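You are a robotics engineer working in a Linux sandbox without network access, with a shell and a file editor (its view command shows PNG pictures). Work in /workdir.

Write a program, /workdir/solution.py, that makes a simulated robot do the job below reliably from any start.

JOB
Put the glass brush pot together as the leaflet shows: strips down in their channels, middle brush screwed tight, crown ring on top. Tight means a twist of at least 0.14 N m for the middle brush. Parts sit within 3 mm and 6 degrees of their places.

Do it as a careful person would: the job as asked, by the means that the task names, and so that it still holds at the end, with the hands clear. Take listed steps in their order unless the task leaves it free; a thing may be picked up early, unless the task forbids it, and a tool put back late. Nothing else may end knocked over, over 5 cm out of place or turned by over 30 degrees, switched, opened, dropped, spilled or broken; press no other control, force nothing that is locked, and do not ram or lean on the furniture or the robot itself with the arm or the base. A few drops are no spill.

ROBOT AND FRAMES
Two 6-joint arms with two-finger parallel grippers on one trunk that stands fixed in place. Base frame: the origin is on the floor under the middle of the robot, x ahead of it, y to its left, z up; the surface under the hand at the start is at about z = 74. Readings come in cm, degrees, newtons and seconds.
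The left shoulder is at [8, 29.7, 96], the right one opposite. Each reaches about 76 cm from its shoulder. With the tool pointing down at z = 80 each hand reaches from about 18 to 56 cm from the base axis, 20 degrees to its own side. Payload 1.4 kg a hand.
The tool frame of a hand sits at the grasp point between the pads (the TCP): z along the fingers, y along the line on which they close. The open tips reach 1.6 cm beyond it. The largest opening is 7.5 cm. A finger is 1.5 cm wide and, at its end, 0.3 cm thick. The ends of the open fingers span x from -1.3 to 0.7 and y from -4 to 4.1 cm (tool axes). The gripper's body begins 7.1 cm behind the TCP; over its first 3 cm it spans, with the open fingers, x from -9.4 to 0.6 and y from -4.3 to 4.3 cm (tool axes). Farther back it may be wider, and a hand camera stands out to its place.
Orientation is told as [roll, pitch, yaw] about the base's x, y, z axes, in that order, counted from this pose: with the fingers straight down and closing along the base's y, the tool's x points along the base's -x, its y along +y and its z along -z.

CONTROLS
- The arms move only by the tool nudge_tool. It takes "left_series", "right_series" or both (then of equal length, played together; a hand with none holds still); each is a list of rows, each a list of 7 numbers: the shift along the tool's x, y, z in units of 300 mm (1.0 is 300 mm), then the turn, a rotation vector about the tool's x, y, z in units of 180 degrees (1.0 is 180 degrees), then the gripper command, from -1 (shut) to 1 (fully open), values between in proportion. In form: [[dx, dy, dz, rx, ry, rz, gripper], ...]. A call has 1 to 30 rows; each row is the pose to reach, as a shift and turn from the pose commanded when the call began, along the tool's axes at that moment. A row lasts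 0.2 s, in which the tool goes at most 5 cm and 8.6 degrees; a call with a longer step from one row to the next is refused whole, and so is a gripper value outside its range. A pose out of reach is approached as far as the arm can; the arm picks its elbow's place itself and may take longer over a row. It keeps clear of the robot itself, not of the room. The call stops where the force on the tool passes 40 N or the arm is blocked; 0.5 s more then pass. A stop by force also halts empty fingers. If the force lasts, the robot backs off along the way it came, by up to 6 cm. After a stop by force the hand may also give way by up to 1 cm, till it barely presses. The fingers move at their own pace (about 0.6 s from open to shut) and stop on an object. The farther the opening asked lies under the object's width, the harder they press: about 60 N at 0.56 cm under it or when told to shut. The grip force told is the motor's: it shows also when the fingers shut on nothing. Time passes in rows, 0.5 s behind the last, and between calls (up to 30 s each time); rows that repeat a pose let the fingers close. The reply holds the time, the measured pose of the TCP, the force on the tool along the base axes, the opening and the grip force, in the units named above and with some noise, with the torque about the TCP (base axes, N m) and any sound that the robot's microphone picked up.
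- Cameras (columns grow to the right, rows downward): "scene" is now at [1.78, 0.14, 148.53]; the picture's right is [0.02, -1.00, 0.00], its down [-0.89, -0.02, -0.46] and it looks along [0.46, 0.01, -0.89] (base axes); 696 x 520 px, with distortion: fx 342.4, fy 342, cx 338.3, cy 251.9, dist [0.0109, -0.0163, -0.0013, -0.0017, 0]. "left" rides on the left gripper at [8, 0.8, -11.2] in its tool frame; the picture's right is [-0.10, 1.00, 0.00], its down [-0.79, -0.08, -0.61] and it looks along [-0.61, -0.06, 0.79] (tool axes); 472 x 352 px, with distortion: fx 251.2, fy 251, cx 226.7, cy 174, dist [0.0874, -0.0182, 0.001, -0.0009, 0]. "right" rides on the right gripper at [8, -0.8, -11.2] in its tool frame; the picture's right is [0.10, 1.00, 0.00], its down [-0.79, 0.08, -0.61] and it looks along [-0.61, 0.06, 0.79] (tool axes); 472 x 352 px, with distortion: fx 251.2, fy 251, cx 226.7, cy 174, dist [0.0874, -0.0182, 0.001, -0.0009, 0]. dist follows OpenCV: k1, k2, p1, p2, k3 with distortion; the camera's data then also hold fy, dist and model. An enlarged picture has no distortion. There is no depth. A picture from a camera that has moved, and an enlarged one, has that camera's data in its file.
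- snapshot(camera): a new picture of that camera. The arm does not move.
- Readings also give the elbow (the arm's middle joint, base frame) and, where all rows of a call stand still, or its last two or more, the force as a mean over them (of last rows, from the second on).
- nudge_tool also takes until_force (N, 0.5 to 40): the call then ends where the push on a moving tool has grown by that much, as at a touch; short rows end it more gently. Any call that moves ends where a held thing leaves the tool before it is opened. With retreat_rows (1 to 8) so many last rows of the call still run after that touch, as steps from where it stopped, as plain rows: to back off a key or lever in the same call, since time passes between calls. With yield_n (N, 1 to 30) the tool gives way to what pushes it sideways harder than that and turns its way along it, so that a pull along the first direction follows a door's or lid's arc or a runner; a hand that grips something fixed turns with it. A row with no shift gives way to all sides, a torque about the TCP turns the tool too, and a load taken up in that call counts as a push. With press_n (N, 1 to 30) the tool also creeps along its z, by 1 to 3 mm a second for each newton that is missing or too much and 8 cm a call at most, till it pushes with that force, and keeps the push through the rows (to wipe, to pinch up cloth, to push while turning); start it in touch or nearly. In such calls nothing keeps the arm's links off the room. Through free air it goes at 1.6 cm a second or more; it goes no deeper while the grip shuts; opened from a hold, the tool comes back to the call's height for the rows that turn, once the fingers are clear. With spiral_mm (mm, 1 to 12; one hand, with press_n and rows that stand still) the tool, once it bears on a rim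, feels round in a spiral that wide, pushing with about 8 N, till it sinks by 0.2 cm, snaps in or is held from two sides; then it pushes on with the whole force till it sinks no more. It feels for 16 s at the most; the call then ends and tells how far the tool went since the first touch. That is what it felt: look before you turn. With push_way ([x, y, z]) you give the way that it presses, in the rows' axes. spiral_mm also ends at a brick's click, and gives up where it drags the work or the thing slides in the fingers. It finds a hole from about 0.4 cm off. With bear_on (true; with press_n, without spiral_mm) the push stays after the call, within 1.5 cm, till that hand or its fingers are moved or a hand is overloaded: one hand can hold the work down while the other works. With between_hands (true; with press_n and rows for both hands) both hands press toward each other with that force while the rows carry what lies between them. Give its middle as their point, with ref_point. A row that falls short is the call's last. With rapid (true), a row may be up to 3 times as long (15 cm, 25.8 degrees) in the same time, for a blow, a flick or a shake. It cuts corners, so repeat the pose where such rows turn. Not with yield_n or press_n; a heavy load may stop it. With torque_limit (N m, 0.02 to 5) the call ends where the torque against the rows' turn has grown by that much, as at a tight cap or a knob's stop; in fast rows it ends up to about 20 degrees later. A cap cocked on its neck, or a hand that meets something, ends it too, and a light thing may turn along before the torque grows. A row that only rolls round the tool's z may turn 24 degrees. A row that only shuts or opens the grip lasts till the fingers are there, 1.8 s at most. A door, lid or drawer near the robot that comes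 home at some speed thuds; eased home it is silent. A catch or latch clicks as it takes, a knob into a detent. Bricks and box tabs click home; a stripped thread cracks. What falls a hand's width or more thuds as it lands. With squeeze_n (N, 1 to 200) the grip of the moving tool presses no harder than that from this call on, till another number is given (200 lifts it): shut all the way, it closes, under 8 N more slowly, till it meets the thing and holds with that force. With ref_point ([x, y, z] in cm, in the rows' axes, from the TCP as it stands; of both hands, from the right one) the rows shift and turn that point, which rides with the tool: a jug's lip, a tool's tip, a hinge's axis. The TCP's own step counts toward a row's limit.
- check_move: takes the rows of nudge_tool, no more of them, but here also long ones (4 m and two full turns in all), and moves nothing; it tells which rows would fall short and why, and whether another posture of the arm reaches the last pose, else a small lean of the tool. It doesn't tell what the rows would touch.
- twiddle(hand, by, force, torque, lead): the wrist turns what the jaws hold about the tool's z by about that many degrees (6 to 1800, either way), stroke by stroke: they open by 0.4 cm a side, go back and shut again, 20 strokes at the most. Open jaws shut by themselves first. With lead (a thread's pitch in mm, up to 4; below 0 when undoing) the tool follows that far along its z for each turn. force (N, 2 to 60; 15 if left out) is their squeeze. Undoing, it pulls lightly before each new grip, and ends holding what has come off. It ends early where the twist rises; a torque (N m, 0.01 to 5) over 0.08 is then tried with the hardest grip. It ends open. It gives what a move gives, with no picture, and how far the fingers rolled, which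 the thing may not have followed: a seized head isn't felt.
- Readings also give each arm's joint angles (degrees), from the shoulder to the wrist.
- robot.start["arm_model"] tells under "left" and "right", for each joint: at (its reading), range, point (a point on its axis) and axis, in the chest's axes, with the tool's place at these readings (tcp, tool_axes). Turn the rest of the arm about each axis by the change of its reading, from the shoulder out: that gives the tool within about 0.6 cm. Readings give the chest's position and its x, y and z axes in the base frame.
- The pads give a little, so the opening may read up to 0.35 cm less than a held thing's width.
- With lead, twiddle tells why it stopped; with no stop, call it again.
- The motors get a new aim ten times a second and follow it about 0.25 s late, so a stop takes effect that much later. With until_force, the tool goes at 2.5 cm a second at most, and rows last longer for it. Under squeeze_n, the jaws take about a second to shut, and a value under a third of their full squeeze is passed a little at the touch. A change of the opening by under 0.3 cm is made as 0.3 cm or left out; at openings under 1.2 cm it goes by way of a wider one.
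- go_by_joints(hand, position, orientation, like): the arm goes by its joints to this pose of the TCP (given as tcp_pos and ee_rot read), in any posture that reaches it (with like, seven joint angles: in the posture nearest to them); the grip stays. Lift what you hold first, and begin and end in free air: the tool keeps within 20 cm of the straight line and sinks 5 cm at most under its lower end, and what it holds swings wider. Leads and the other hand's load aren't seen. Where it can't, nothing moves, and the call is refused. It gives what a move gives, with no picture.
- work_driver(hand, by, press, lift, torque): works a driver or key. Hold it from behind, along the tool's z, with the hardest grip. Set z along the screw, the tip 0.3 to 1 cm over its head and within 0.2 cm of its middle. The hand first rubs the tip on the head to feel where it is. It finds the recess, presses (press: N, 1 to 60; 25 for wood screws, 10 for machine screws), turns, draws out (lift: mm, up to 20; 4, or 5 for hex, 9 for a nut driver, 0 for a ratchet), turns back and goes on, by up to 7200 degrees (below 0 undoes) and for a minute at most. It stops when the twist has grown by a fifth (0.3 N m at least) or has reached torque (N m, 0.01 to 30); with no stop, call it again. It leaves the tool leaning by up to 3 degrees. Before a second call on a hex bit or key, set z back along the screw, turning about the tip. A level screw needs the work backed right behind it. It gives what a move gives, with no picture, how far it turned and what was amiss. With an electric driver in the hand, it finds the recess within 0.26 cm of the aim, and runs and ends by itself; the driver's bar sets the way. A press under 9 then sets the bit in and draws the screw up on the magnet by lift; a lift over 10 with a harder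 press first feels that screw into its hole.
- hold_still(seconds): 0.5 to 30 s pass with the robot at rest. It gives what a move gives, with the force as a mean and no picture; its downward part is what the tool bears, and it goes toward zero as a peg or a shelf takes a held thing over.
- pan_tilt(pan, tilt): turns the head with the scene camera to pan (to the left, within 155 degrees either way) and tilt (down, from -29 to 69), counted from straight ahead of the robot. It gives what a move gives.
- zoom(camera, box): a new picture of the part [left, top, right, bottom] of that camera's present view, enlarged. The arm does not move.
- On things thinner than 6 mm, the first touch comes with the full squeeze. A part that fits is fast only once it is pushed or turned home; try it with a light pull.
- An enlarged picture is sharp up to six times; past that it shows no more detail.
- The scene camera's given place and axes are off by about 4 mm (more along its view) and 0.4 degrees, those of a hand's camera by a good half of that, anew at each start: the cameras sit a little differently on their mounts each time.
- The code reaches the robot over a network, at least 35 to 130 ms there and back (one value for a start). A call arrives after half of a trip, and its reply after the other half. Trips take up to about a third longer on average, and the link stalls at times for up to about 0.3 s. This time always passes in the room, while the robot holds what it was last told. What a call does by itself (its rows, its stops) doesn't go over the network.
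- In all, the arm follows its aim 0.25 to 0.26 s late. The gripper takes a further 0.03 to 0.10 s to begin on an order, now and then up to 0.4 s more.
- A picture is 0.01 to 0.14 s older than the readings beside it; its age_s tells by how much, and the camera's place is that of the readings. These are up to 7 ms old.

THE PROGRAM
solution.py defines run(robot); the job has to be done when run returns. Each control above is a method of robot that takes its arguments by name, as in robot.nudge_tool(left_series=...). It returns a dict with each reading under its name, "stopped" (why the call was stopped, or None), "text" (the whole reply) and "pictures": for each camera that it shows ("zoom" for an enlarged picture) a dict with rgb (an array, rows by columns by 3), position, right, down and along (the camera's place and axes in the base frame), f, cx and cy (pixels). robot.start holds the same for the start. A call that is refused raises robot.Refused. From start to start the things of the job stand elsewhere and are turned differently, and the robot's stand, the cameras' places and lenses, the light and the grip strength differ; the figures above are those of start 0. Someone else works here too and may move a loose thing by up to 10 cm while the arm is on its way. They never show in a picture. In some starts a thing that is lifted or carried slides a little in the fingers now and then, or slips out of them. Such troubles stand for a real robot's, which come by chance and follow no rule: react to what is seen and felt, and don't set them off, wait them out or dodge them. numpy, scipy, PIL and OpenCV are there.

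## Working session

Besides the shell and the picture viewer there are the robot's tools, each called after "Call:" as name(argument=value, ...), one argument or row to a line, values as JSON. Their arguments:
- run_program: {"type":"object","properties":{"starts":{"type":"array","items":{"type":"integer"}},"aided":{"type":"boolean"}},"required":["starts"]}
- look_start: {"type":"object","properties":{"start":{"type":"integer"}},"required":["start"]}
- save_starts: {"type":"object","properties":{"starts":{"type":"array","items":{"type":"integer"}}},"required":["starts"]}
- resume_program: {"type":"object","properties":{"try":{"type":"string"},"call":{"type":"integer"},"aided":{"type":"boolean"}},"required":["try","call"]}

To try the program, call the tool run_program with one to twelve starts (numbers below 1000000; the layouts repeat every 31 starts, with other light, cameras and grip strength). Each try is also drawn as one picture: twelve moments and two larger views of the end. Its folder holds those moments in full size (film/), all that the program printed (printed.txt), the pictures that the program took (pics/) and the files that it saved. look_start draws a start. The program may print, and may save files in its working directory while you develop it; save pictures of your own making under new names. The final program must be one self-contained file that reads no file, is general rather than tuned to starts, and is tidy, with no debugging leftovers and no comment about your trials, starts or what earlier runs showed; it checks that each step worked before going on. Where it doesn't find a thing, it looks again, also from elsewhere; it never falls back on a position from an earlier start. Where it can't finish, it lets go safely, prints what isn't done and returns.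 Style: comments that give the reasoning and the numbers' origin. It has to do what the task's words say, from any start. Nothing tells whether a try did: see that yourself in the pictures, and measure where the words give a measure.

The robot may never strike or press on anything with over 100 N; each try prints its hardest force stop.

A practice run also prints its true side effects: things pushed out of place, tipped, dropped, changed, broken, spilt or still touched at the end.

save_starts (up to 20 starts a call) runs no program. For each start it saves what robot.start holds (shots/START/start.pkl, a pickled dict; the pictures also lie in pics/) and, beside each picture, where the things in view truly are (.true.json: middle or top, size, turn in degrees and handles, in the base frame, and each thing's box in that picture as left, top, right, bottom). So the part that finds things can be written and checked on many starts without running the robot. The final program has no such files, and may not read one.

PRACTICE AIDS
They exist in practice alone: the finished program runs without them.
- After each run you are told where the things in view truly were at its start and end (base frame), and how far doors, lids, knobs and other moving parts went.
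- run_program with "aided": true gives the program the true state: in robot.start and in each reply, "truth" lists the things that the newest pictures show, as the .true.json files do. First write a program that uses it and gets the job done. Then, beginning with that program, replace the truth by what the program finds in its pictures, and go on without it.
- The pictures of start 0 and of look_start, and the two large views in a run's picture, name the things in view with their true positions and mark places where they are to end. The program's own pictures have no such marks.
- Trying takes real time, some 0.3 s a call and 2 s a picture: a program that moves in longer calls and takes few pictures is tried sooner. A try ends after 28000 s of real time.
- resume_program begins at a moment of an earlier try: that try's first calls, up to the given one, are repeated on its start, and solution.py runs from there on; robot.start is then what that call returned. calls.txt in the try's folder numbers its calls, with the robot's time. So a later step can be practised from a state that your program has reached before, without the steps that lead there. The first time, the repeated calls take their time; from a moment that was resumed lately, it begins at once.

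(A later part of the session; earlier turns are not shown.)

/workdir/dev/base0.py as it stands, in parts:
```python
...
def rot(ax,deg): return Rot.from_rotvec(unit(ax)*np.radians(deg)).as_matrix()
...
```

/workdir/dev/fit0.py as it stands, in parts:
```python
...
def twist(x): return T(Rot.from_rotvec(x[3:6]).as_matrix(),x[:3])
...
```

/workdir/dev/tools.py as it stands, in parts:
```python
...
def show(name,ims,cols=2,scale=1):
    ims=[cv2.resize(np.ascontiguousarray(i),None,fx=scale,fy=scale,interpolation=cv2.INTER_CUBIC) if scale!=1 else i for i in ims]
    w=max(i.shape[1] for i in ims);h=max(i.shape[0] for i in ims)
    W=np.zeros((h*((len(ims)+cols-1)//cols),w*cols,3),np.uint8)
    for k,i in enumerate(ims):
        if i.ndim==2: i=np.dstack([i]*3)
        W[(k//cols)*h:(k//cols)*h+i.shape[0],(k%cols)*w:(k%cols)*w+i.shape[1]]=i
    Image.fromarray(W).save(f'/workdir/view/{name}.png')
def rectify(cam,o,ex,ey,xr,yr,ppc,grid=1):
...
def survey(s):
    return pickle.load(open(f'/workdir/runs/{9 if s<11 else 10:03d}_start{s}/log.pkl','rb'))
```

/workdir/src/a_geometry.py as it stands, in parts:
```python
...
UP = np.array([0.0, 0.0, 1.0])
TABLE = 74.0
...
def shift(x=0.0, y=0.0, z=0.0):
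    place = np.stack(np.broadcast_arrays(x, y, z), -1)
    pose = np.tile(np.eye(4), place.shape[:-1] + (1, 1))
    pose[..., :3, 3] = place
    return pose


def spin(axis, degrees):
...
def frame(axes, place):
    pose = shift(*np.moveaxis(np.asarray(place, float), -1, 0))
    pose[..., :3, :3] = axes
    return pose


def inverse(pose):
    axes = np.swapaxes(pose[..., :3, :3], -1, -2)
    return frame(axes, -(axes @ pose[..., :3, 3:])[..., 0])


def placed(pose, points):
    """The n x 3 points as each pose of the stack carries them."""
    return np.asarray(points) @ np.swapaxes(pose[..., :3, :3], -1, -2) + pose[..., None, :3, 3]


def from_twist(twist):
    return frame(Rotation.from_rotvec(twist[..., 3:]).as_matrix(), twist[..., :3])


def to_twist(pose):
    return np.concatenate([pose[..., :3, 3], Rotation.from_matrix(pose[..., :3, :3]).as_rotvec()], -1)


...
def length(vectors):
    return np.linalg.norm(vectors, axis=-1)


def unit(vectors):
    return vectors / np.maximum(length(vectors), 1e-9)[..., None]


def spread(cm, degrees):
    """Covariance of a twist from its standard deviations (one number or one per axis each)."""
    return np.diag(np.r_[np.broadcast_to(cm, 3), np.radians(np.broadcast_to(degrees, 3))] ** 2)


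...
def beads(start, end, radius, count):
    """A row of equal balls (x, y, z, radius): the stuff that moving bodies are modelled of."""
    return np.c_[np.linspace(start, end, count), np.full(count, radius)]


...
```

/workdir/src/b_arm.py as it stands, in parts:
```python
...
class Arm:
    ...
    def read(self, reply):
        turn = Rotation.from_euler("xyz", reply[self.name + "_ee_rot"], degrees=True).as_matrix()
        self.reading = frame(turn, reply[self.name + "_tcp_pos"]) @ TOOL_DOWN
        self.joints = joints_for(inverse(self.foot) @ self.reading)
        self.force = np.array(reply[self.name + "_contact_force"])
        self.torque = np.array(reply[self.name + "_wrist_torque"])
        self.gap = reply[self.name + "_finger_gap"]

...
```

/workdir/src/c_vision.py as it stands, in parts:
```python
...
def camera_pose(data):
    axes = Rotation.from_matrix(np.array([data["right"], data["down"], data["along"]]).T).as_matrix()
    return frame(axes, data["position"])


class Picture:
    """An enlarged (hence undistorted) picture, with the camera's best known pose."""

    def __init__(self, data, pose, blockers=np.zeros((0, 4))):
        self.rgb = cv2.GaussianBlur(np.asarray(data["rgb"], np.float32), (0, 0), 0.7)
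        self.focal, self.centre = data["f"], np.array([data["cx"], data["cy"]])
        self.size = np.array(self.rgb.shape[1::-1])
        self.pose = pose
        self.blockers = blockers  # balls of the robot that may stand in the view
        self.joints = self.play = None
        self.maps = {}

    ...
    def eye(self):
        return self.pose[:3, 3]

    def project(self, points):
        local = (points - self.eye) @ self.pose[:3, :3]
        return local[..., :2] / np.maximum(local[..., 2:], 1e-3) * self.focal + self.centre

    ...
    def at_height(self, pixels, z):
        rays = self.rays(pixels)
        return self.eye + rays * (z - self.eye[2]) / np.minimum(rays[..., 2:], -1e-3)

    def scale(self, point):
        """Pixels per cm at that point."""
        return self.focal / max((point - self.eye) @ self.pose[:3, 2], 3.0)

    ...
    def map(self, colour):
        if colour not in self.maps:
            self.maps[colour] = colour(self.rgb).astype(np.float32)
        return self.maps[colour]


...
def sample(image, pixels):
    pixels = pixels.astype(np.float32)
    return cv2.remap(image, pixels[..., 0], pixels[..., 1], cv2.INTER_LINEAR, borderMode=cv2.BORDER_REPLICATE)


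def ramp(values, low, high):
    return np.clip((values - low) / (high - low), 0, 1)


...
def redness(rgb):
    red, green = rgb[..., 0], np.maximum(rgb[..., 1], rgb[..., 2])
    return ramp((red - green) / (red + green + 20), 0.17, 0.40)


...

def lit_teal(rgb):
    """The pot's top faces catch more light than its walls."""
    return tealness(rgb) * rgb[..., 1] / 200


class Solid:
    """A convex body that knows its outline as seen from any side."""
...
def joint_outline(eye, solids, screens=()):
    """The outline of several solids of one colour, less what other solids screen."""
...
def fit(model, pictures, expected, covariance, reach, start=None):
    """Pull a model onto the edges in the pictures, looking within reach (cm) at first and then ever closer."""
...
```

View /workdir/view/a.png

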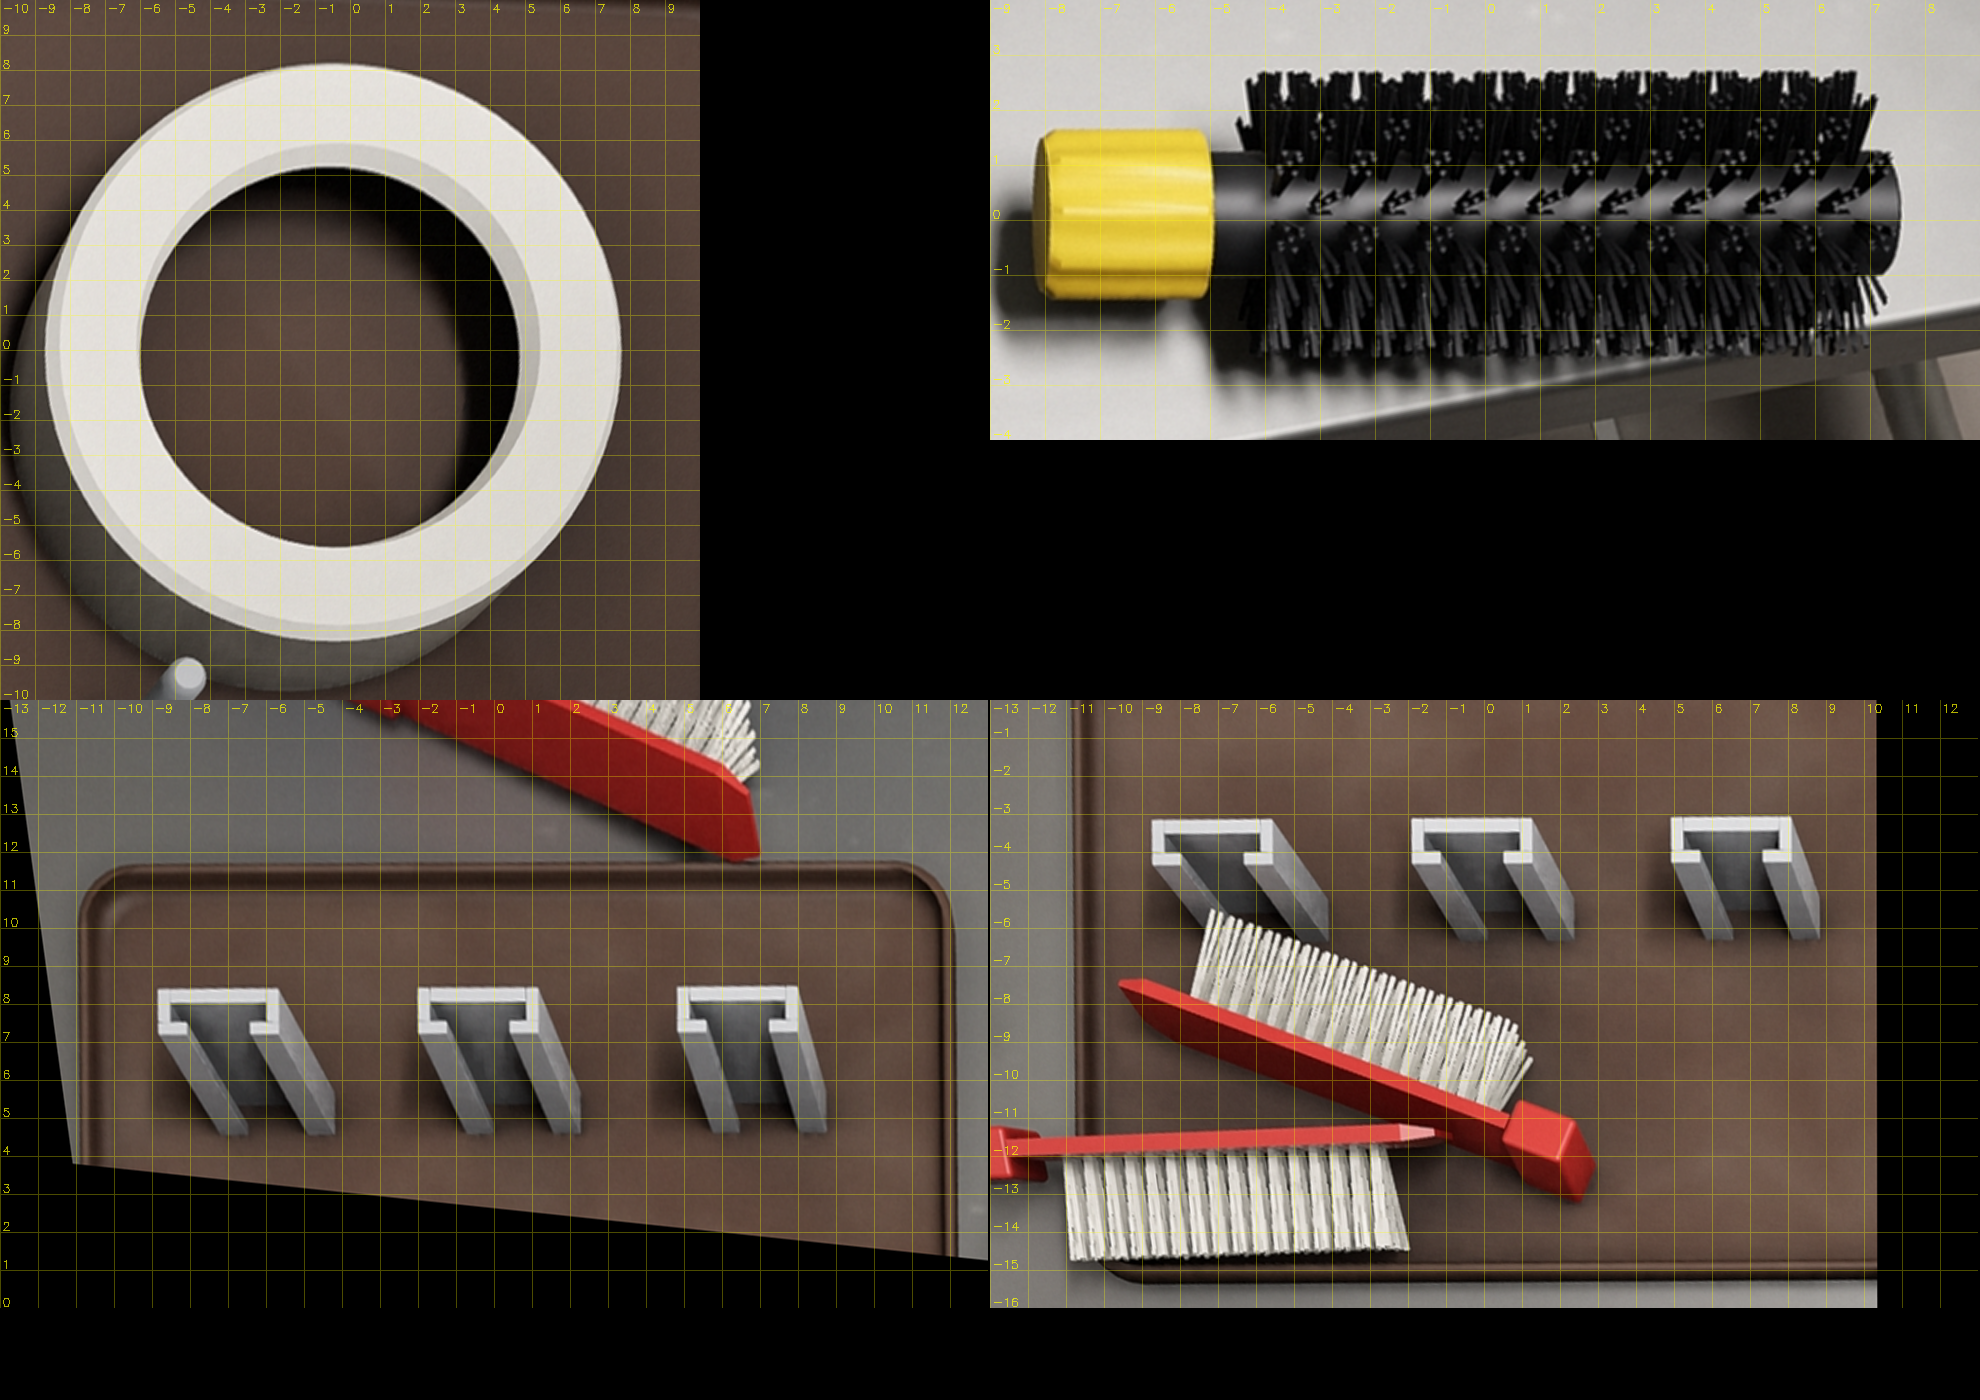

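```bash
cd /workdir; cat > t.py <<'E'
from dev.tools import *
ims=[]
for s in (0,2,5,7,13,14,15,16):
    L=survey(s);c=Cam(L[3]['pic']);t=[t for e in L for t in e['truth'] if t['name']=='ring tray']
    if not t: continue
    t=t[0];R=rot((0,0,1),t['yaw'])
    ims.append(rectify(c,(*t['centre'][:2],79.4),R[:,0],R[:,1],(-20,16),(-20,18),12,4))
show('a',ims,4)
E
python t.py
```

```text
(no output)
```

View /workdir/view/a.png

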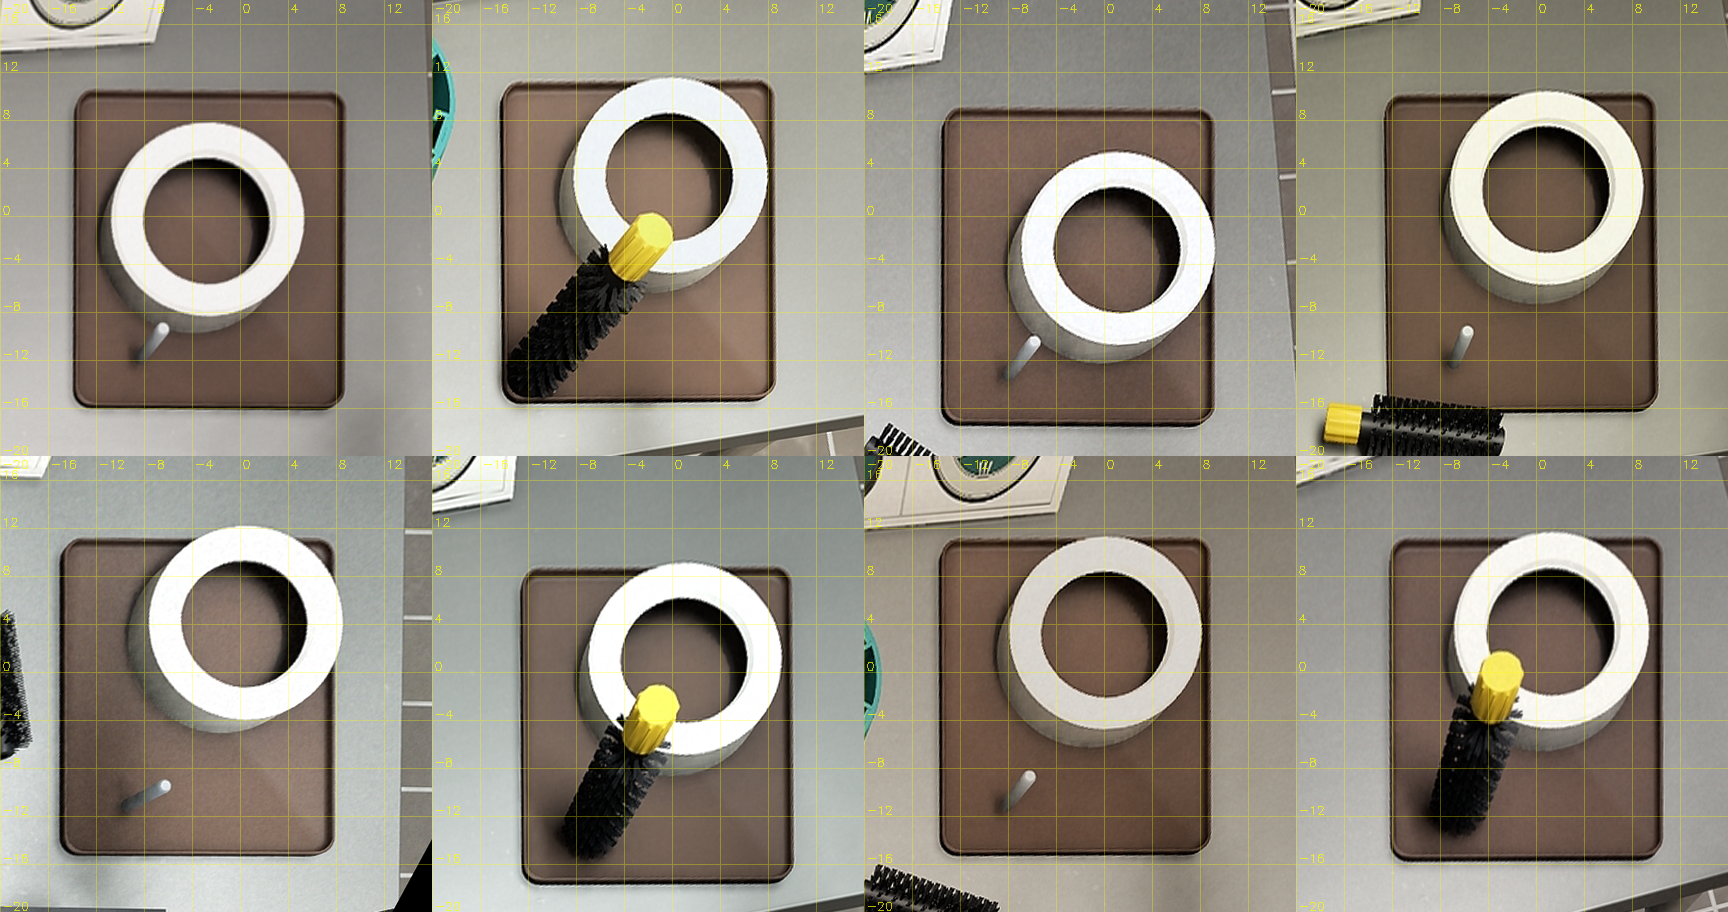

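```bash
cd /workdir; cat >> src/a_geometry.py <<'E'


class Block:
    """A box between two corners; if turned, the tube that it sweeps about z, with x as the radius."""

    def __init__(self, low, high, turned=False, pose=np.eye(4)):
        self.low, self.high, self.turned, self.pose = np.array(low, float), np.array(high, float), turned, pose

    def at(self, pose):
        return Block(self.low, self.high, self.turned, pose @ self.pose)

    def corners(self):
        if self.turned:
            own = placed(spin(Z, np.arange(0, 360, 15)), [(self.high[X], 0, z) for z in (self.low[Z], self.high[Z])])
        else:
            own = np.stack(np.meshgrid(*zip(self.low, self.high)), -1)
        return placed(self.pose, own.reshape(-1, 3))

    def gap(self, points):
        """Distance from the surface, below zero inside."""
        x, y, z = np.moveaxis((points - self.pose[:3, 3]) @ self.pose[:3, :3], -1, 0)
        axes = ((X, np.sqrt(x * x + y * y)), (Z, z)) if self.turned else ((X, x), (Y, y), (Z, z))
        beyond = [np.maximum(self.low[axis] - value, value - self.high[axis]) for axis, value in axes]
        return np.sqrt(sum(np.maximum(b, 0) ** 2 for b in beyond)) + np.minimum(np.maximum.reduce(beyond), 0)

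    def hides(self, points, sights):
        """Does the box lie on the way from the points along their sight lines?"""
        sights = np.where(abs(sights) < 1e-6, 1e-6, sights)
        near, far = (self.low - points) / sights, (self.high - points) / sights
        return np.maximum(np.minimum(near, far).max(-1), 0) < np.maximum(near, far).min(-1)

    def patches(self, spacing):
        """Bits of the surface: their middles, and their normals with the area as length."""
        size, found = self.high - self.low, []
        counts = np.maximum(np.round(size / spacing), 1).astype(int)
        ticks = [low + (np.arange(n) + 0.5) * span / n for low, span, n in zip(self.low, size, counts)]
        for axis in (X, Z) if self.turned else (X, Y, Z):
            for sign, level in ((-1, self.low[axis]), (1, self.high[axis])):
                grid = np.stack(np.meshgrid(*ticks[:axis], [level], *ticks[axis + 1:]), -1).reshape(-1, 3)
                for point in grid:
                    area = sign * np.eye(3)[axis] * np.prod(np.delete(size / counts, axis))
                    if not self.turned:
                        found.append((point, area))
                    elif point[X] > 0:
                        count = max(6, round(2 * np.pi * point[X] / spacing))
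                        turns = spin(Z, np.arange(count) * 360 / count)[:, :3, :3]
                        found += zip(turns @ point, turns @ area * 2 * np.pi * point[X] / count)
        points, areas = map(np.array, zip(*found))
        return placed(self.pose, points), areas @ self.pose[:3, :3].T


def tube(inner, outer, bottom, top):
    """A solid cylinder has inner = -outer."""
    return Block((inner, -0.5, bottom), (outer, 0.5, top), turned=True)
E
python - <<'E'
import re
s=open('/workdir/src/c_vision.py').read()
s=s.replace('''def lit_teal(rgb):''','''def brownness(rgb):
    red, green, blue = np.moveaxis(rgb, -1, 0)
    return ramp((red - blue) / (red + blue + 10), 0.10, 0.17) * (1 - redness(rgb)) * (red > 1.15 * green)


def yellowness(rgb):
    yellow = np.minimum(rgb[..., 0], rgb[..., 1] * 1.25)
    return ramp((yellow - rgb[..., 2]) / (yellow + rgb[..., 2] + 30), 0.2, 0.36)


def blueness(rgb):
    return ramp((rgb[..., 2] - rgb[..., 0]) / (rgb[..., 2] + rgb[..., 0] + 20), 0.12, 0.25) * (
        rgb[..., 2] > 1.2 * rgb[..., 1])


def blackness(rgb):
    return ramp(rgb.max(-1), 75, 35)


def brightness(rgb):
    return rgb.min(-1) / 255


def whiteness(rgb):
    return ramp(rgb.min(-1), 140, 190)


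def bristliness(rgb):
    """White bristles on a light table differ from it only by their fine light and dark lines."""
    grey = rgb.mean(-1)
    plain = ramp(np.ptp(rgb, axis=-1) / (grey + 20), 0.3, 0.2)
    lines = abs(grey - cv2.GaussianBlur(grey, (0, 0), 1.6)) / (grey + 30) * cv2.erode(plain, np.ones((5, 5)))
    return ramp(cv2.GaussianBlur(lines, (0, 0), 2.5), 0.004, 0.016) * plain


def lit_teal(rgb):''')
s+='''

class Skin:
    """A part's surface in one colour; the screen is a box of the part that may hide some of it."""

    def __init__(self, colour, blocks, spacing, worth=1.0, screen=None):
        self.colour, self.worth, self.screen = colour, worth, screen
        self.points, self.areas = (np.vstack(column).astype(np.float32)
                                   for column in zip(*(block.patches(spacing) for block in blocks)))


def likeness(part, picture, poses, gains):
    """For each pose, the area (square cm) that has the colour it should have, less that which hasn't."""
    eyes = placed(inverse(poses), [picture.eye]).astype(np.float32)
    views = (inverse(picture.pose) @ poses).astype(np.float32)
    total = 0
    for skin in part.skins:
        sights = eyes - skin.points
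        area = np.maximum(np.einsum("...i,...i", sights, skin.areas), 0) / length(eyes)
        if skin.screen is not None:
            area *= ~skin.screen.hides(skin.points, sights)
        local = placed(views, skin.points)
        pixels = local[..., :2] / local[..., 2:] * picture.focal + picture.centre
        total = total + skin.worth * (area * sample(gains[skin.colour], pixels)).sum(-1)
    return total


def evidence(part, picture, unknown, blur=0.0):
    """Per colour of the part a map: 1 for it, -1 against it, and near 0 where nothing can be seen."""
    gains = {}
    for skin in part.skins:
        gain = np.where(unknown, -0.15, 2 * picture.map(skin.colour) - 1).astype(np.float32)
        gain[[0, -1]] = gain[:, [0, -1]] = -0.15
        gains[skin.colour] = cv2.GaussianBlur(gain, (0, 0), blur) + 0.3 if blur else gain
    return gains


def settle(part, poses, eye):
    """Slide the poses along the sight line till they rest on the table, which one picture can't tell."""
    middles = placed(poses, [part.middle])[..., 0, :]
    excess = placed(poses, part.corners)[..., 2].min(-1) - part.floor
    sights = middles - eye
    return frame(poses[..., :3, :3], poses[..., :3, 3] - sights * (excess / sights[..., 2])[..., None])


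def hunt(part, picture, unknown, where, seeds=4000, climbers=60):
    """Likely poses, the best first: many are thrown on the part's colour, and the better ones climb."""
    random = np.random.default_rng(0)
    skin = part.skins[0]
    rows, columns = np.nonzero((picture.map(skin.colour) > 0.5) & where & ~unknown)
    if len(rows) < 10:
        return np.zeros((0, 4, 4))
    picks = random.integers(len(rows), size=seeds)
    poses = spin(Z, random.uniform(*part.headings, seeds)) @ part.rests[random.integers(len(part.rests), size=seeds)]
    poses[:, 2, 3] = part.floor - placed(poses, part.corners)[..., 2].min(-1)
    anchors = placed(poses, skin.points[random.integers(len(skin.points), size=seeds), None])[:, 0]
    poses[:, :3, 3] += picture.at_height(np.c_[columns, rows][picks], anchors[:, 2:]) - anchors
    gains = evidence(part, picture, unknown, 0.2 * picture.scale(poses[:, :3, 3].mean(0)))
    poses = poses[np.argsort(-likeness(part, picture, poses, gains))[:climbers]]
    for step in range(16):
        if step == 7:
            gains = evidence(part, picture, unknown)
        twists = random.normal(size=(len(poses), 14, 6)) * part.strides * 0.88 ** step
        twists *= random.random(twists.shape) < 0.5
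        twists[:, 0] = 0
        trials = poses[:, None] @ shift(*part.middle) @ from_twist(twists) @ shift(*-part.middle)
        trials = settle(part, trials, picture.eye)
        scores = likeness(part, picture, trials.reshape(-1, 4, 4), gains).reshape(len(poses), -1)
        order = np.argsort(-scores.max(1))
        poses = trials[order, scores.argmax(1)[order]]
    return poses


def shadow(picture, bodies, margin=0):
    """The pixels that convex bodies, each given by its corners, cover."""
    mask = np.zeros(picture.rgb.shape[:2], np.uint8)
    for corners in bodies:
        if ((corners - picture.eye) @ picture.pose[:3, 2]).min() > 3:
            pixels = np.clip(picture.project(corners), -1e4, 1e4)
            cv2.fillConvexPoly(mask, cv2.convexHull(pixels.round().astype(np.int32)), 1)
    return cv2.dilate(mask, np.ones((2 * margin + 1,) * 2)) > 0
'''
open('/workdir/src/c_vision.py','w').write(s)
s=open('/workdir/src/a_geometry.py').read()
s=s.replace("Rotation.from_rotvec(twist[..., 3:]).as_matrix(), twist[..., :3])","Rotation.from_rotvec(twist[..., 3:].reshape(-1, 3)).as_matrix().reshape(twist.shape[:-1] + (3, 3)),\n                 twist[..., :3])")
open('/workdir/src/a_geometry.py','w').write(s)
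E
cat > src/d_parts.py <<'E'

# ---------------------------------------------------------------- the things, measured on enlarged pictures

def flat_outline(eye, points, normals):
    """Outline of a level face, from its edge points and the directions out of the face."""
    outward = unit(np.cross(np.cross(normals, UP), points - eye))
    return points, outward * np.sign((outward * normals).sum(1))[:, None]


def circle(radius, z, angles):
    """Edge points of a level circle; a radius below zero makes it a hole's edge."""
    around = spin(Z, angles)[:, :3, 0]
    return around * abs(radius) + z * UP, around * np.sign(radius)


class Pot:
    """Origin in the middle of the rim, x toward one of the six channels."""
    RIM = 86.8
    SLOT = 6.75    # radius of a channel's slot, which is 0.5 deep and 2.5 wide
    FLOOR = -11.4
    POST = 3.5     # top of the post
    blocks = [tube(6.2, 7.8, -12.8, 0), tube(-8.8, 8.8, -12.8, FLOOR), tube(-0.6, 0.6, FLOOR, POST)]

    def __init__(self):
        edges = [circle(7.8, 0, np.arange(0, 60, 3.0)), circle(-7.4, 0, np.linspace(15, 45, 10))]
        # Half a channel's top face, as (from, to, outward, points): the slot's back and side,
        # the lip's two faces and end, and the channel's outer side.
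        for start, end, normal, count in [
                ((7.0, 0.15), (7.0, 1.05), (-1, 0), 4), ((6.68, 1.25), (6.9, 1.25), (0, -1), 2),
                ((6.2, 0.98), (6.2, 1.42), (-1, 0), 3), ((6.5, 0.95), (6.5, 1.12), (1, 0), 2),
                ((6.37, 0.8), (6.37, 0.8), (0, -1), 1), ((6.35, 1.56), (7.05, 1.56), (0, 1), 4)]:
            points = np.c_[np.linspace(start, end, count), np.zeros(count)]
            normals = np.tile((*normal, 0), (count, 1))
            edges += [(points * (1, side, 1), normals * (1, side, 1)) for side in (1, -1)]
        six = spin(Z, np.arange(0, 360, 60))
        self.edges = [placed(six, np.vstack(column)).reshape(-1, 3) for column in zip(*edges)]

    def outline(self, eye):
        return [(lit_teal, *flat_outline(eye, *self.edges))]


class Part:
    """A thing that is searched for and may be gripped.

    blocks are its shape as an obstacle, balls its shape as a load, skins its colours, rests the
    attitudes that it may be found in, and strides how far a search steps (cm, rad; its own axes).
    """
    floor = TABLE + 0.2  # between the bare table and a tray's floor
    headings = (0, 360)

    def __init__(self):
        self.corners = np.vstack([block.corners() for block in self.blocks])
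        self.corners = self.corners[ConvexHull(self.corners).vertices]
        self.middle = (self.corners.min(0) + self.corners.max(0)) / 2


class Strip(Part):
    """Origin at the blade's tip, z toward the head, x along the bristles."""
    name = "strip"
    BLADE = Block((-0.2, -1.2, 0), (0.2, 1.2, 11.4))
    HEAD = Block((-0.5, -1.2, 11.4), (0.8, 1.2, 13.0))
    BRISTLES = Block((0.25, -0.95, 1.7), (2.9, 0.95, 10.1))
    blocks = [BLADE, HEAD, BRISTLES]
    balls = np.vstack([beads((0, y, 0.5), (0, y, 10.5), 0.5, 9) for y in (-0.7, 0.7)] + [
        beads((0.15, -0.5, 12.2), (0.15, 0.5, 12.2), 0.85, 2), beads((1.8, 0, 2.7), (1.8, 0, 9.1), 1.2, 5)])
    # On either edge, on its bristles or its back, propped up half way between, or upright.
    rests = np.concatenate([spin(Y, 90) @ spin(Z, [0, 0, 0, 90, 90, 90, 270, 270, 270, 180, 45, 135, 225, 315]),
                            spin(Y, 20) @ spin(Z, [0, 90, 180, 270])])
    strides = np.array([0.3, 0.3, 1.2, 0.07, 0.07, 0.3])

    def __init__(self):
        super().__init__()
        tip = Block((-0.09, -0.85, 0), (0.09, 0.85, 0.01)).corners()[::2]
        self.solids = [Solid(np.vstack([tip, Block((-0.2, -1.2, 0.8), (0.2, 1.2, 11.4)).corners()])),
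                       Solid(self.HEAD.corners())]
        self.tufts = Solid(np.vstack([Block((0.21, -0.75, 1.7), (0.3, 0.75, 10.1)).corners()[[0, 1, 4, 5]],
                                      Block((2.9, -1.45, 1.5), (3.0, 1.45, 10.3)).corners()]))
        self.skins = [Skin(redness, [self.BLADE, self.HEAD], 0.95, screen=self.BRISTLES),
                      Skin(bristliness, [self.BRISTLES], 1.4, worth=0.5, screen=self.BLADE)]

    def outline(self, eye):
        return [(redness, *joint_outline(eye, self.solids, [self.tufts]))]


class Brush(Part):
    """Origin at the mouth of its bore, z toward the knob."""
    name = "middle brush"
    KNOB, STEM, BRISTLES = tube(-1.52, 1.52, 12.4, 15.4), tube(-1.12, 1.12, 0, 12.4), tube(-2.5, 2.5, 0.6, 11.7)
    blocks = [KNOB, STEM, BRISTLES]
    balls = np.vstack([beads((0, 0, 2.6), (0, 0, 9.7), 2.6, 4), [(0, 0, 1.0, 1.1), (0, 0, 13.9, 1.7)]])
    rests = spin(Y, [90, 90, 0])
    strides = np.array([0.5, 0.5, 0.7, 0.12, 0.12, 0.0])

    def __init__(self):
        super().__init__()
        self.knob, self.stem, self.bristles = (Solid(block.corners()) for block in self.blocks)
        self.skins = [Skin(yellowness, [self.KNOB], 1.0, worth=3.0), Skin(blackness, [self.BRISTLES], 1.6)]

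    def outline(self, eye):
        return [(yellowness, *joint_outline(eye, [self.knob], [self.bristles, self.stem])),
                (blackness, *joint_outline(eye, [self.stem, self.bristles], [self.knob]))]


class Ring(Part):
    """Origin in the middle of its top face."""
    name = "crown ring"
    blocks = [tube(5.4, 8.3, -3.1, 0)]
    balls = np.c_[circle(6.85, -1.55, np.arange(0, 360, 15))[0], np.full(24, 1.6)]
    rests = np.eye(4)[None]
    floor = TABLE + 0.4
    strides = np.array([1.5, 1.5, 0.0, 0.0, 0.0, 0.0])

    def __init__(self):
        super().__init__()
        # Both edges of the top face are chamfered by 0.3.
        self.edges = [np.vstack(column) for column in
                      zip(*(circle(radius, -0.3, np.arange(0, 360, 3.0)) for radius in (8.3, -5.4)))]
        self.skins = [Skin(whiteness, [tube(5.6, 8.1, -0.01, 0)], 1.2),
                      Skin(whiteness, [tube(3.5, 5.0, -0.31, -0.3), tube(8.7, 9.5, -0.31, -0.3)], 1.5, worth=-0.7)]

    def outline(self, eye):
        return [(brightness, *flat_outline(eye, *self.edges))]


class Tray(Part):
    """Origin on the table under its middle; y is its longer way, on which the fittings stand."""
    rests = np.eye(4)[None]
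    floor = TABLE
    strides = np.array([2.0, 2.0, 0.0, 0.0, 0.0, 0.15])

    def __init__(self, fittings):
        floor = Block((-12, -14, 0), (12, 14, 0.4))
        rims = [Block((-12, y - 0.3, 0), (12, y + 0.3, 0.9)) for y in (-13.7, 13.7)]
        rims += [Block((x - 0.3, -14, 0), (x + 0.3, 14, 0.9)) for x in (-11.7, 11.7)]
        self.blocks = [floor] + rims + fittings
        self.fittings = fittings
        super().__init__()
        self.rim = Solid(Block((-12, -14, 0.2), (12, 14, 0.7)).corners(), 0.6)
        self.skins = [Skin(brownness, [Block((-12, -14, 0.5), (12, 14, 0.51))], 2.0),
                      Skin(whiteness, fittings, 1.2, worth=3.0)]

    def outline(self, eye):
        return [(brownness, *self.rim.outline(eye))]


POT, STRIP, BRUSH, RING = Pot(), Strip(), Brush(), Ring()
STRIP_TRAY = Tray([Block((x - 1.6, y - 0.6, 0.4), (x + 1.6, y + 0.6, 4.4)) for x in (-6.9, 0, 6.9) for y in (-3.7, 7.8)])
RING_TRAY = Tray([Block((-6.5, -9.9, 0.4), (-5.5, -8.9, 5.4))])
E
cat > dev/lib.py <<'E'
import glob
for f in sorted(glob.glob('/workdir/src/[a-z]_*.py')): exec(compile(open(f).read(),f,'exec'))
from dev.tools import survey, show, load, pics
import pickle,time,sys
np.set_printoptions(precision=2,suppress=True,linewidth=160)
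def draw(pic,items,scale=2,im=None):
    if im is None: im=cv2.resize(np.clip(pic.rgb,0,255).astype(np.uint8),None,fx=scale,fy=scale,interpolation=cv2.INTER_CUBIC)
    for model,pose in items:
        for c,p,o in model.outline(placed(inverse(pose),[pic.eye])[0]):
            for u in (pic.project(placed(pose,p))+.5)*scale-.5: cv2.circle(im,tuple(np.round(np.clip(u,-1e4,1e4)*16).astype(int)),14,(255,255,0) if model is not BRUSH else (0,255,0),-1,cv2.LINE_AA,4)
        if model is STRIP:
            p,o=STRIP.tufts.outline(placed(inverse(pose),[pic.eye])[0])
            for u in (pic.project(placed(pose,p))+.5)*scale-.5: cv2.circle(im,tuple(np.round(np.clip(u,-1e4,1e4)*16).astype(int)),12,(0,255,255),-1,cv2.LINE_AA,4)
        for b in getattr(model,'fittings',[]):
            for u in (pic.project(placed(pose,b.corners()))+.5)*scale-.5: cv2.circle(im,tuple(np.round(u*16).astype(int)),24,(0,255,0),-1,cv2.LINE_AA,4)
    return im
E
cat > t.py <<'E'
from dev.lib import *
L=survey(0);d=L[2]['pic'];p=Picture(d,camera_pose(d))
show('a',[(p.map(c)*255).astype(np.uint8) for c in (redness,bristliness,brownness,whiteness,blackness,blueness)],3)
E
python t.py
```

```text
(no output)
```

View /workdir/view/a.png

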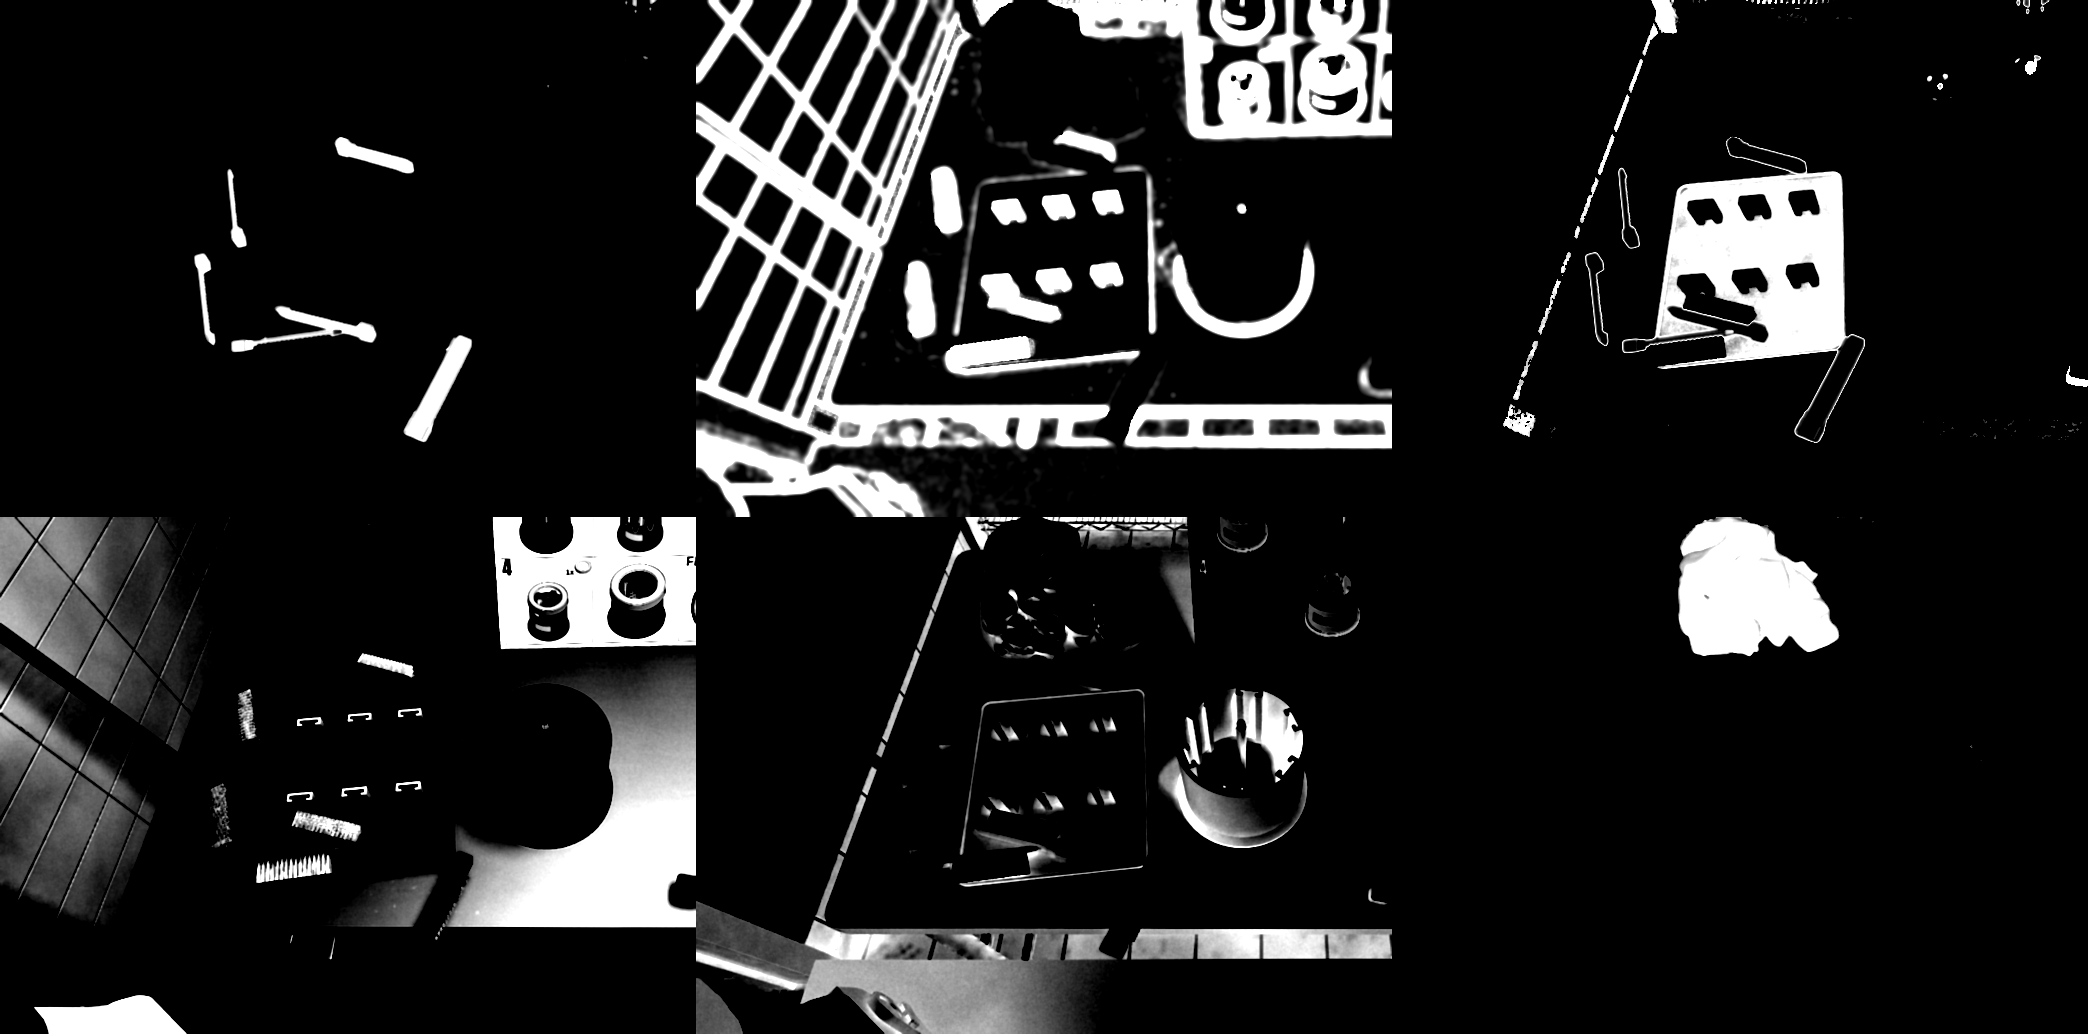

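```bash
cd /workdir; python - <<'E'
s=open('/workdir/src/c_vision.py').read()
s=s.replace('''    return ramp(cv2.GaussianBlur(lines, (0, 0), 2.5), 0.004, 0.016) * plain''','''    lines = cv2.GaussianBlur(lines, (0, 0), 2.5)
    grain = np.percentile(lines[plain > 0.9], 25) if (plain > 0.9).any() else 0
    return ramp(lines - 1.5 * grain, 0.002, 0.013) * plain''')
s=s.replace('''    def __init__(self, data, pose, blockers=np.zeros((0, 4))):
        self.rgb = cv2.GaussianBlur(np.asarray(data["rgb"], np.float32), (0, 0), 0.7)''','''    def __init__(self, data, pose, balance, blockers):
        self.rgb = cv2.GaussianBlur(np.float32(data["rgb"] * balance), (0, 0), 0.7)''')
s=s.replace('''class Picture:''','''def white_balance(rgb):
    """Factors that take out a camera's colour cast: most of the room is grey."""
    pixels = np.reshape(rgb, (-1, 3)).astype(float)
    grey = pixels.mean(1, keepdims=True)
    plain = (np.ptp(pixels, axis=1) < 0.25 * grey[:, 0]) & (grey[:, 0] > 50) & (grey[:, 0] < 235)
    return np.median(grey[plain] / pixels[plain], 0) if plain.sum() > 100 else np.ones(3)


class Picture:''')
open('/workdir/src/c_vision.py','w').write(s)
s=open('/workdir/src/d_parts.py').read()
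s=s.replace("Skin(whiteness, fittings, 1.2, worth=3.0)","Skin(bristliness, fittings, 1.2, worth=3.0)")
open('/workdir/src/d_parts.py','w').write(s)
E
cat > dev/t_find.py <<'E'
from dev.lib import *
def setup(s):
    L=survey(s);bal=white_balance(L[0]['pic']['rgb'])
    P=[Picture(e['pic'],camera_pose(e['pic']),bal,np.zeros((0,4))) for e in L]
    wide=P[4]
    n,lab,st,cen=cv2.connectedComponentsWithStats(cv2.morphologyEx(np.uint8(wide.map(tealness)>.5),cv2.MORPH_OPEN,np.ones((3,3))))
    k=1+st[1:,4].argmax();pl=wide.at_height(cen[k],81.1)
    fits=[fit(POT,[P[1]],shift(pl[0],pl[1],Pot.RIM)@spin(Z,y),spread((1,1,.5),(.6,.6,8)),1.0) for y in range(0,60,12)]
    f=max(fits,key=lambda f:f.share)
    lev=frame(Rotation.align_vectors([UP],[f.pose[:3,2]])[0].as_matrix(),(0,0,0))
    e=P[1].eye;C=shift(*e)@lev@shift(*-e);C=shift(z=Pot.RIM-(C@f.pose)[2,3])@C
    for p in P: p.pose=C@p.pose
    return L,P,C@f.pose,f,C
if __name__=='__main__':
  for s in range(21):
    t0=time.time();L,P,pot,f,C=setup(s);t=[t for t in L[1]['truth'] if t['name']=='brush pot'][0]
    print(s,f.share,pot[:2,3]-t['centre'][:2],(np.degrees(np.arctan2(pot[1,0],pot[0,0]))-t['yaw']+90+30)%60-30,np.degrees(to_twist(C)[3:]),f.pose[2,3]-86.8,time.time()-t0)
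E
python dev/t_find.py 2>&1 || PYTHONPATH=. python dev/t_find.py
```

```text
0 0.9650537634408602 [ 0.12 -0.03] -0.3730332640791545 [-0.26  0.11  0.  ] 0.13407946214077526 0.5743305683135986
1 0.9704301075268817 [-0.66  0.47] 0.4301252757143743 [-0.02 -0.09  0.  ] 0.35063871613354536 0.5142097473144531
2 0.9758064516129032 [0.29 0.36] 0.26317518771546133 [0.01 0.35 0.  ] 0.39605963754959816 0.3760221004486084
3 0.9408602150537635 [0.27 0.18] 0.057409019169909925 [-0.38 -0.17  0.  ] 0.2094625000806758 0.2746562957763672
4 0.9435483870967742 [-0.75  0.38] -0.05701041420979891 [0.15 0.44 0.  ] 1.114962743414651 0.2844538688659668
5 0.9623655913978495 [-0.31 -0.27] -0.3065997708862085 [-0.06 -0.34  0.  ] 0.10641431574998705 0.27943944931030273
6 0.967741935483871 [0.44 0.41] 0.45856486207719627 [-0.11  0.29  0.  ] 0.1370143245494404 0.4266018867492676
7 0.978494623655914 [-0.21 -0.15] 0.42845493325131656 [-0.   0.2  0. ] -0.09754716613458925 0.396958589553833
8 0.9838709677419355 [0.26 0.72] 0.06070115836345735 [0.1  0.09 0.  ] 0.27508794910909273 0.4154026508331299
9 0.9596774193548387 [ 0.04 -0.19] -0.1348633467151501 [-0.05  0.21  0.  ] 0.24812415052230108 0.4005582332611084
10 0.9811827956989247 [-0.19  0.06] 0.37863677420193653 [0.11 0.15 0.  ] 0.15106128518689843 0.430527925491333
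11 0.9704301075268817 [-0.17 -0.02] 0.19033774178930685 [ 0.31 -0.06  0.  ] 0.5979044990705944 0.41326117515563965
12 0.9704301075268817 [ 0.11 -0.05] 0.24374478157733392 [0.04 0.38 0.  ] 0.8395114207419283 0.5364851951599121
13 0.9731182795698925 [0.13 0.15] 0.26907972489448184 [-0.03 -0.08  0.  ] 0.12837107375986534 0.45569729804992676
14 0.9838709677419355 [-0.23 -0.36] -0.5475453512672175 [ 0.16 -0.47  0.  ] -0.35593136464099473 0.47111988067626953
15 0.9865591397849462 [1.06 0.03] -0.3788769660912408 [0.2  0.08 0.  ] -0.533062757999943 0.4325425624847412
16 0.9731182795698925 [ 0.43 -0.29] 0.5005284915068415 [0.31 0.39 0.  ] 0.2959902725209389 0.48937249183654785
17 0.9838709677419355 [-0.26  0.53] 0.6996085592681993 [ 0.03 -0.02  0.  ] 0.01537074709202102 0.46677207946777344
18 0.9811827956989247 [0.33 0.17] -0.19234115591365253 [-0.39  0.31  0.  ] 0.5130235200377911 0.4593639373779297
19 0.9650537634408602 [-0.58 -0.13] 0.1608415858454464 [ 0.44 -0.11  0.  ] 0.6208188685052676 0.49689650535583496
20 0.9838709677419355 [-0.12  0.17] -0.3307733134084856 [-0.36  0.26  0.  ] 0.9798140517848424 0.4796571731567383
```

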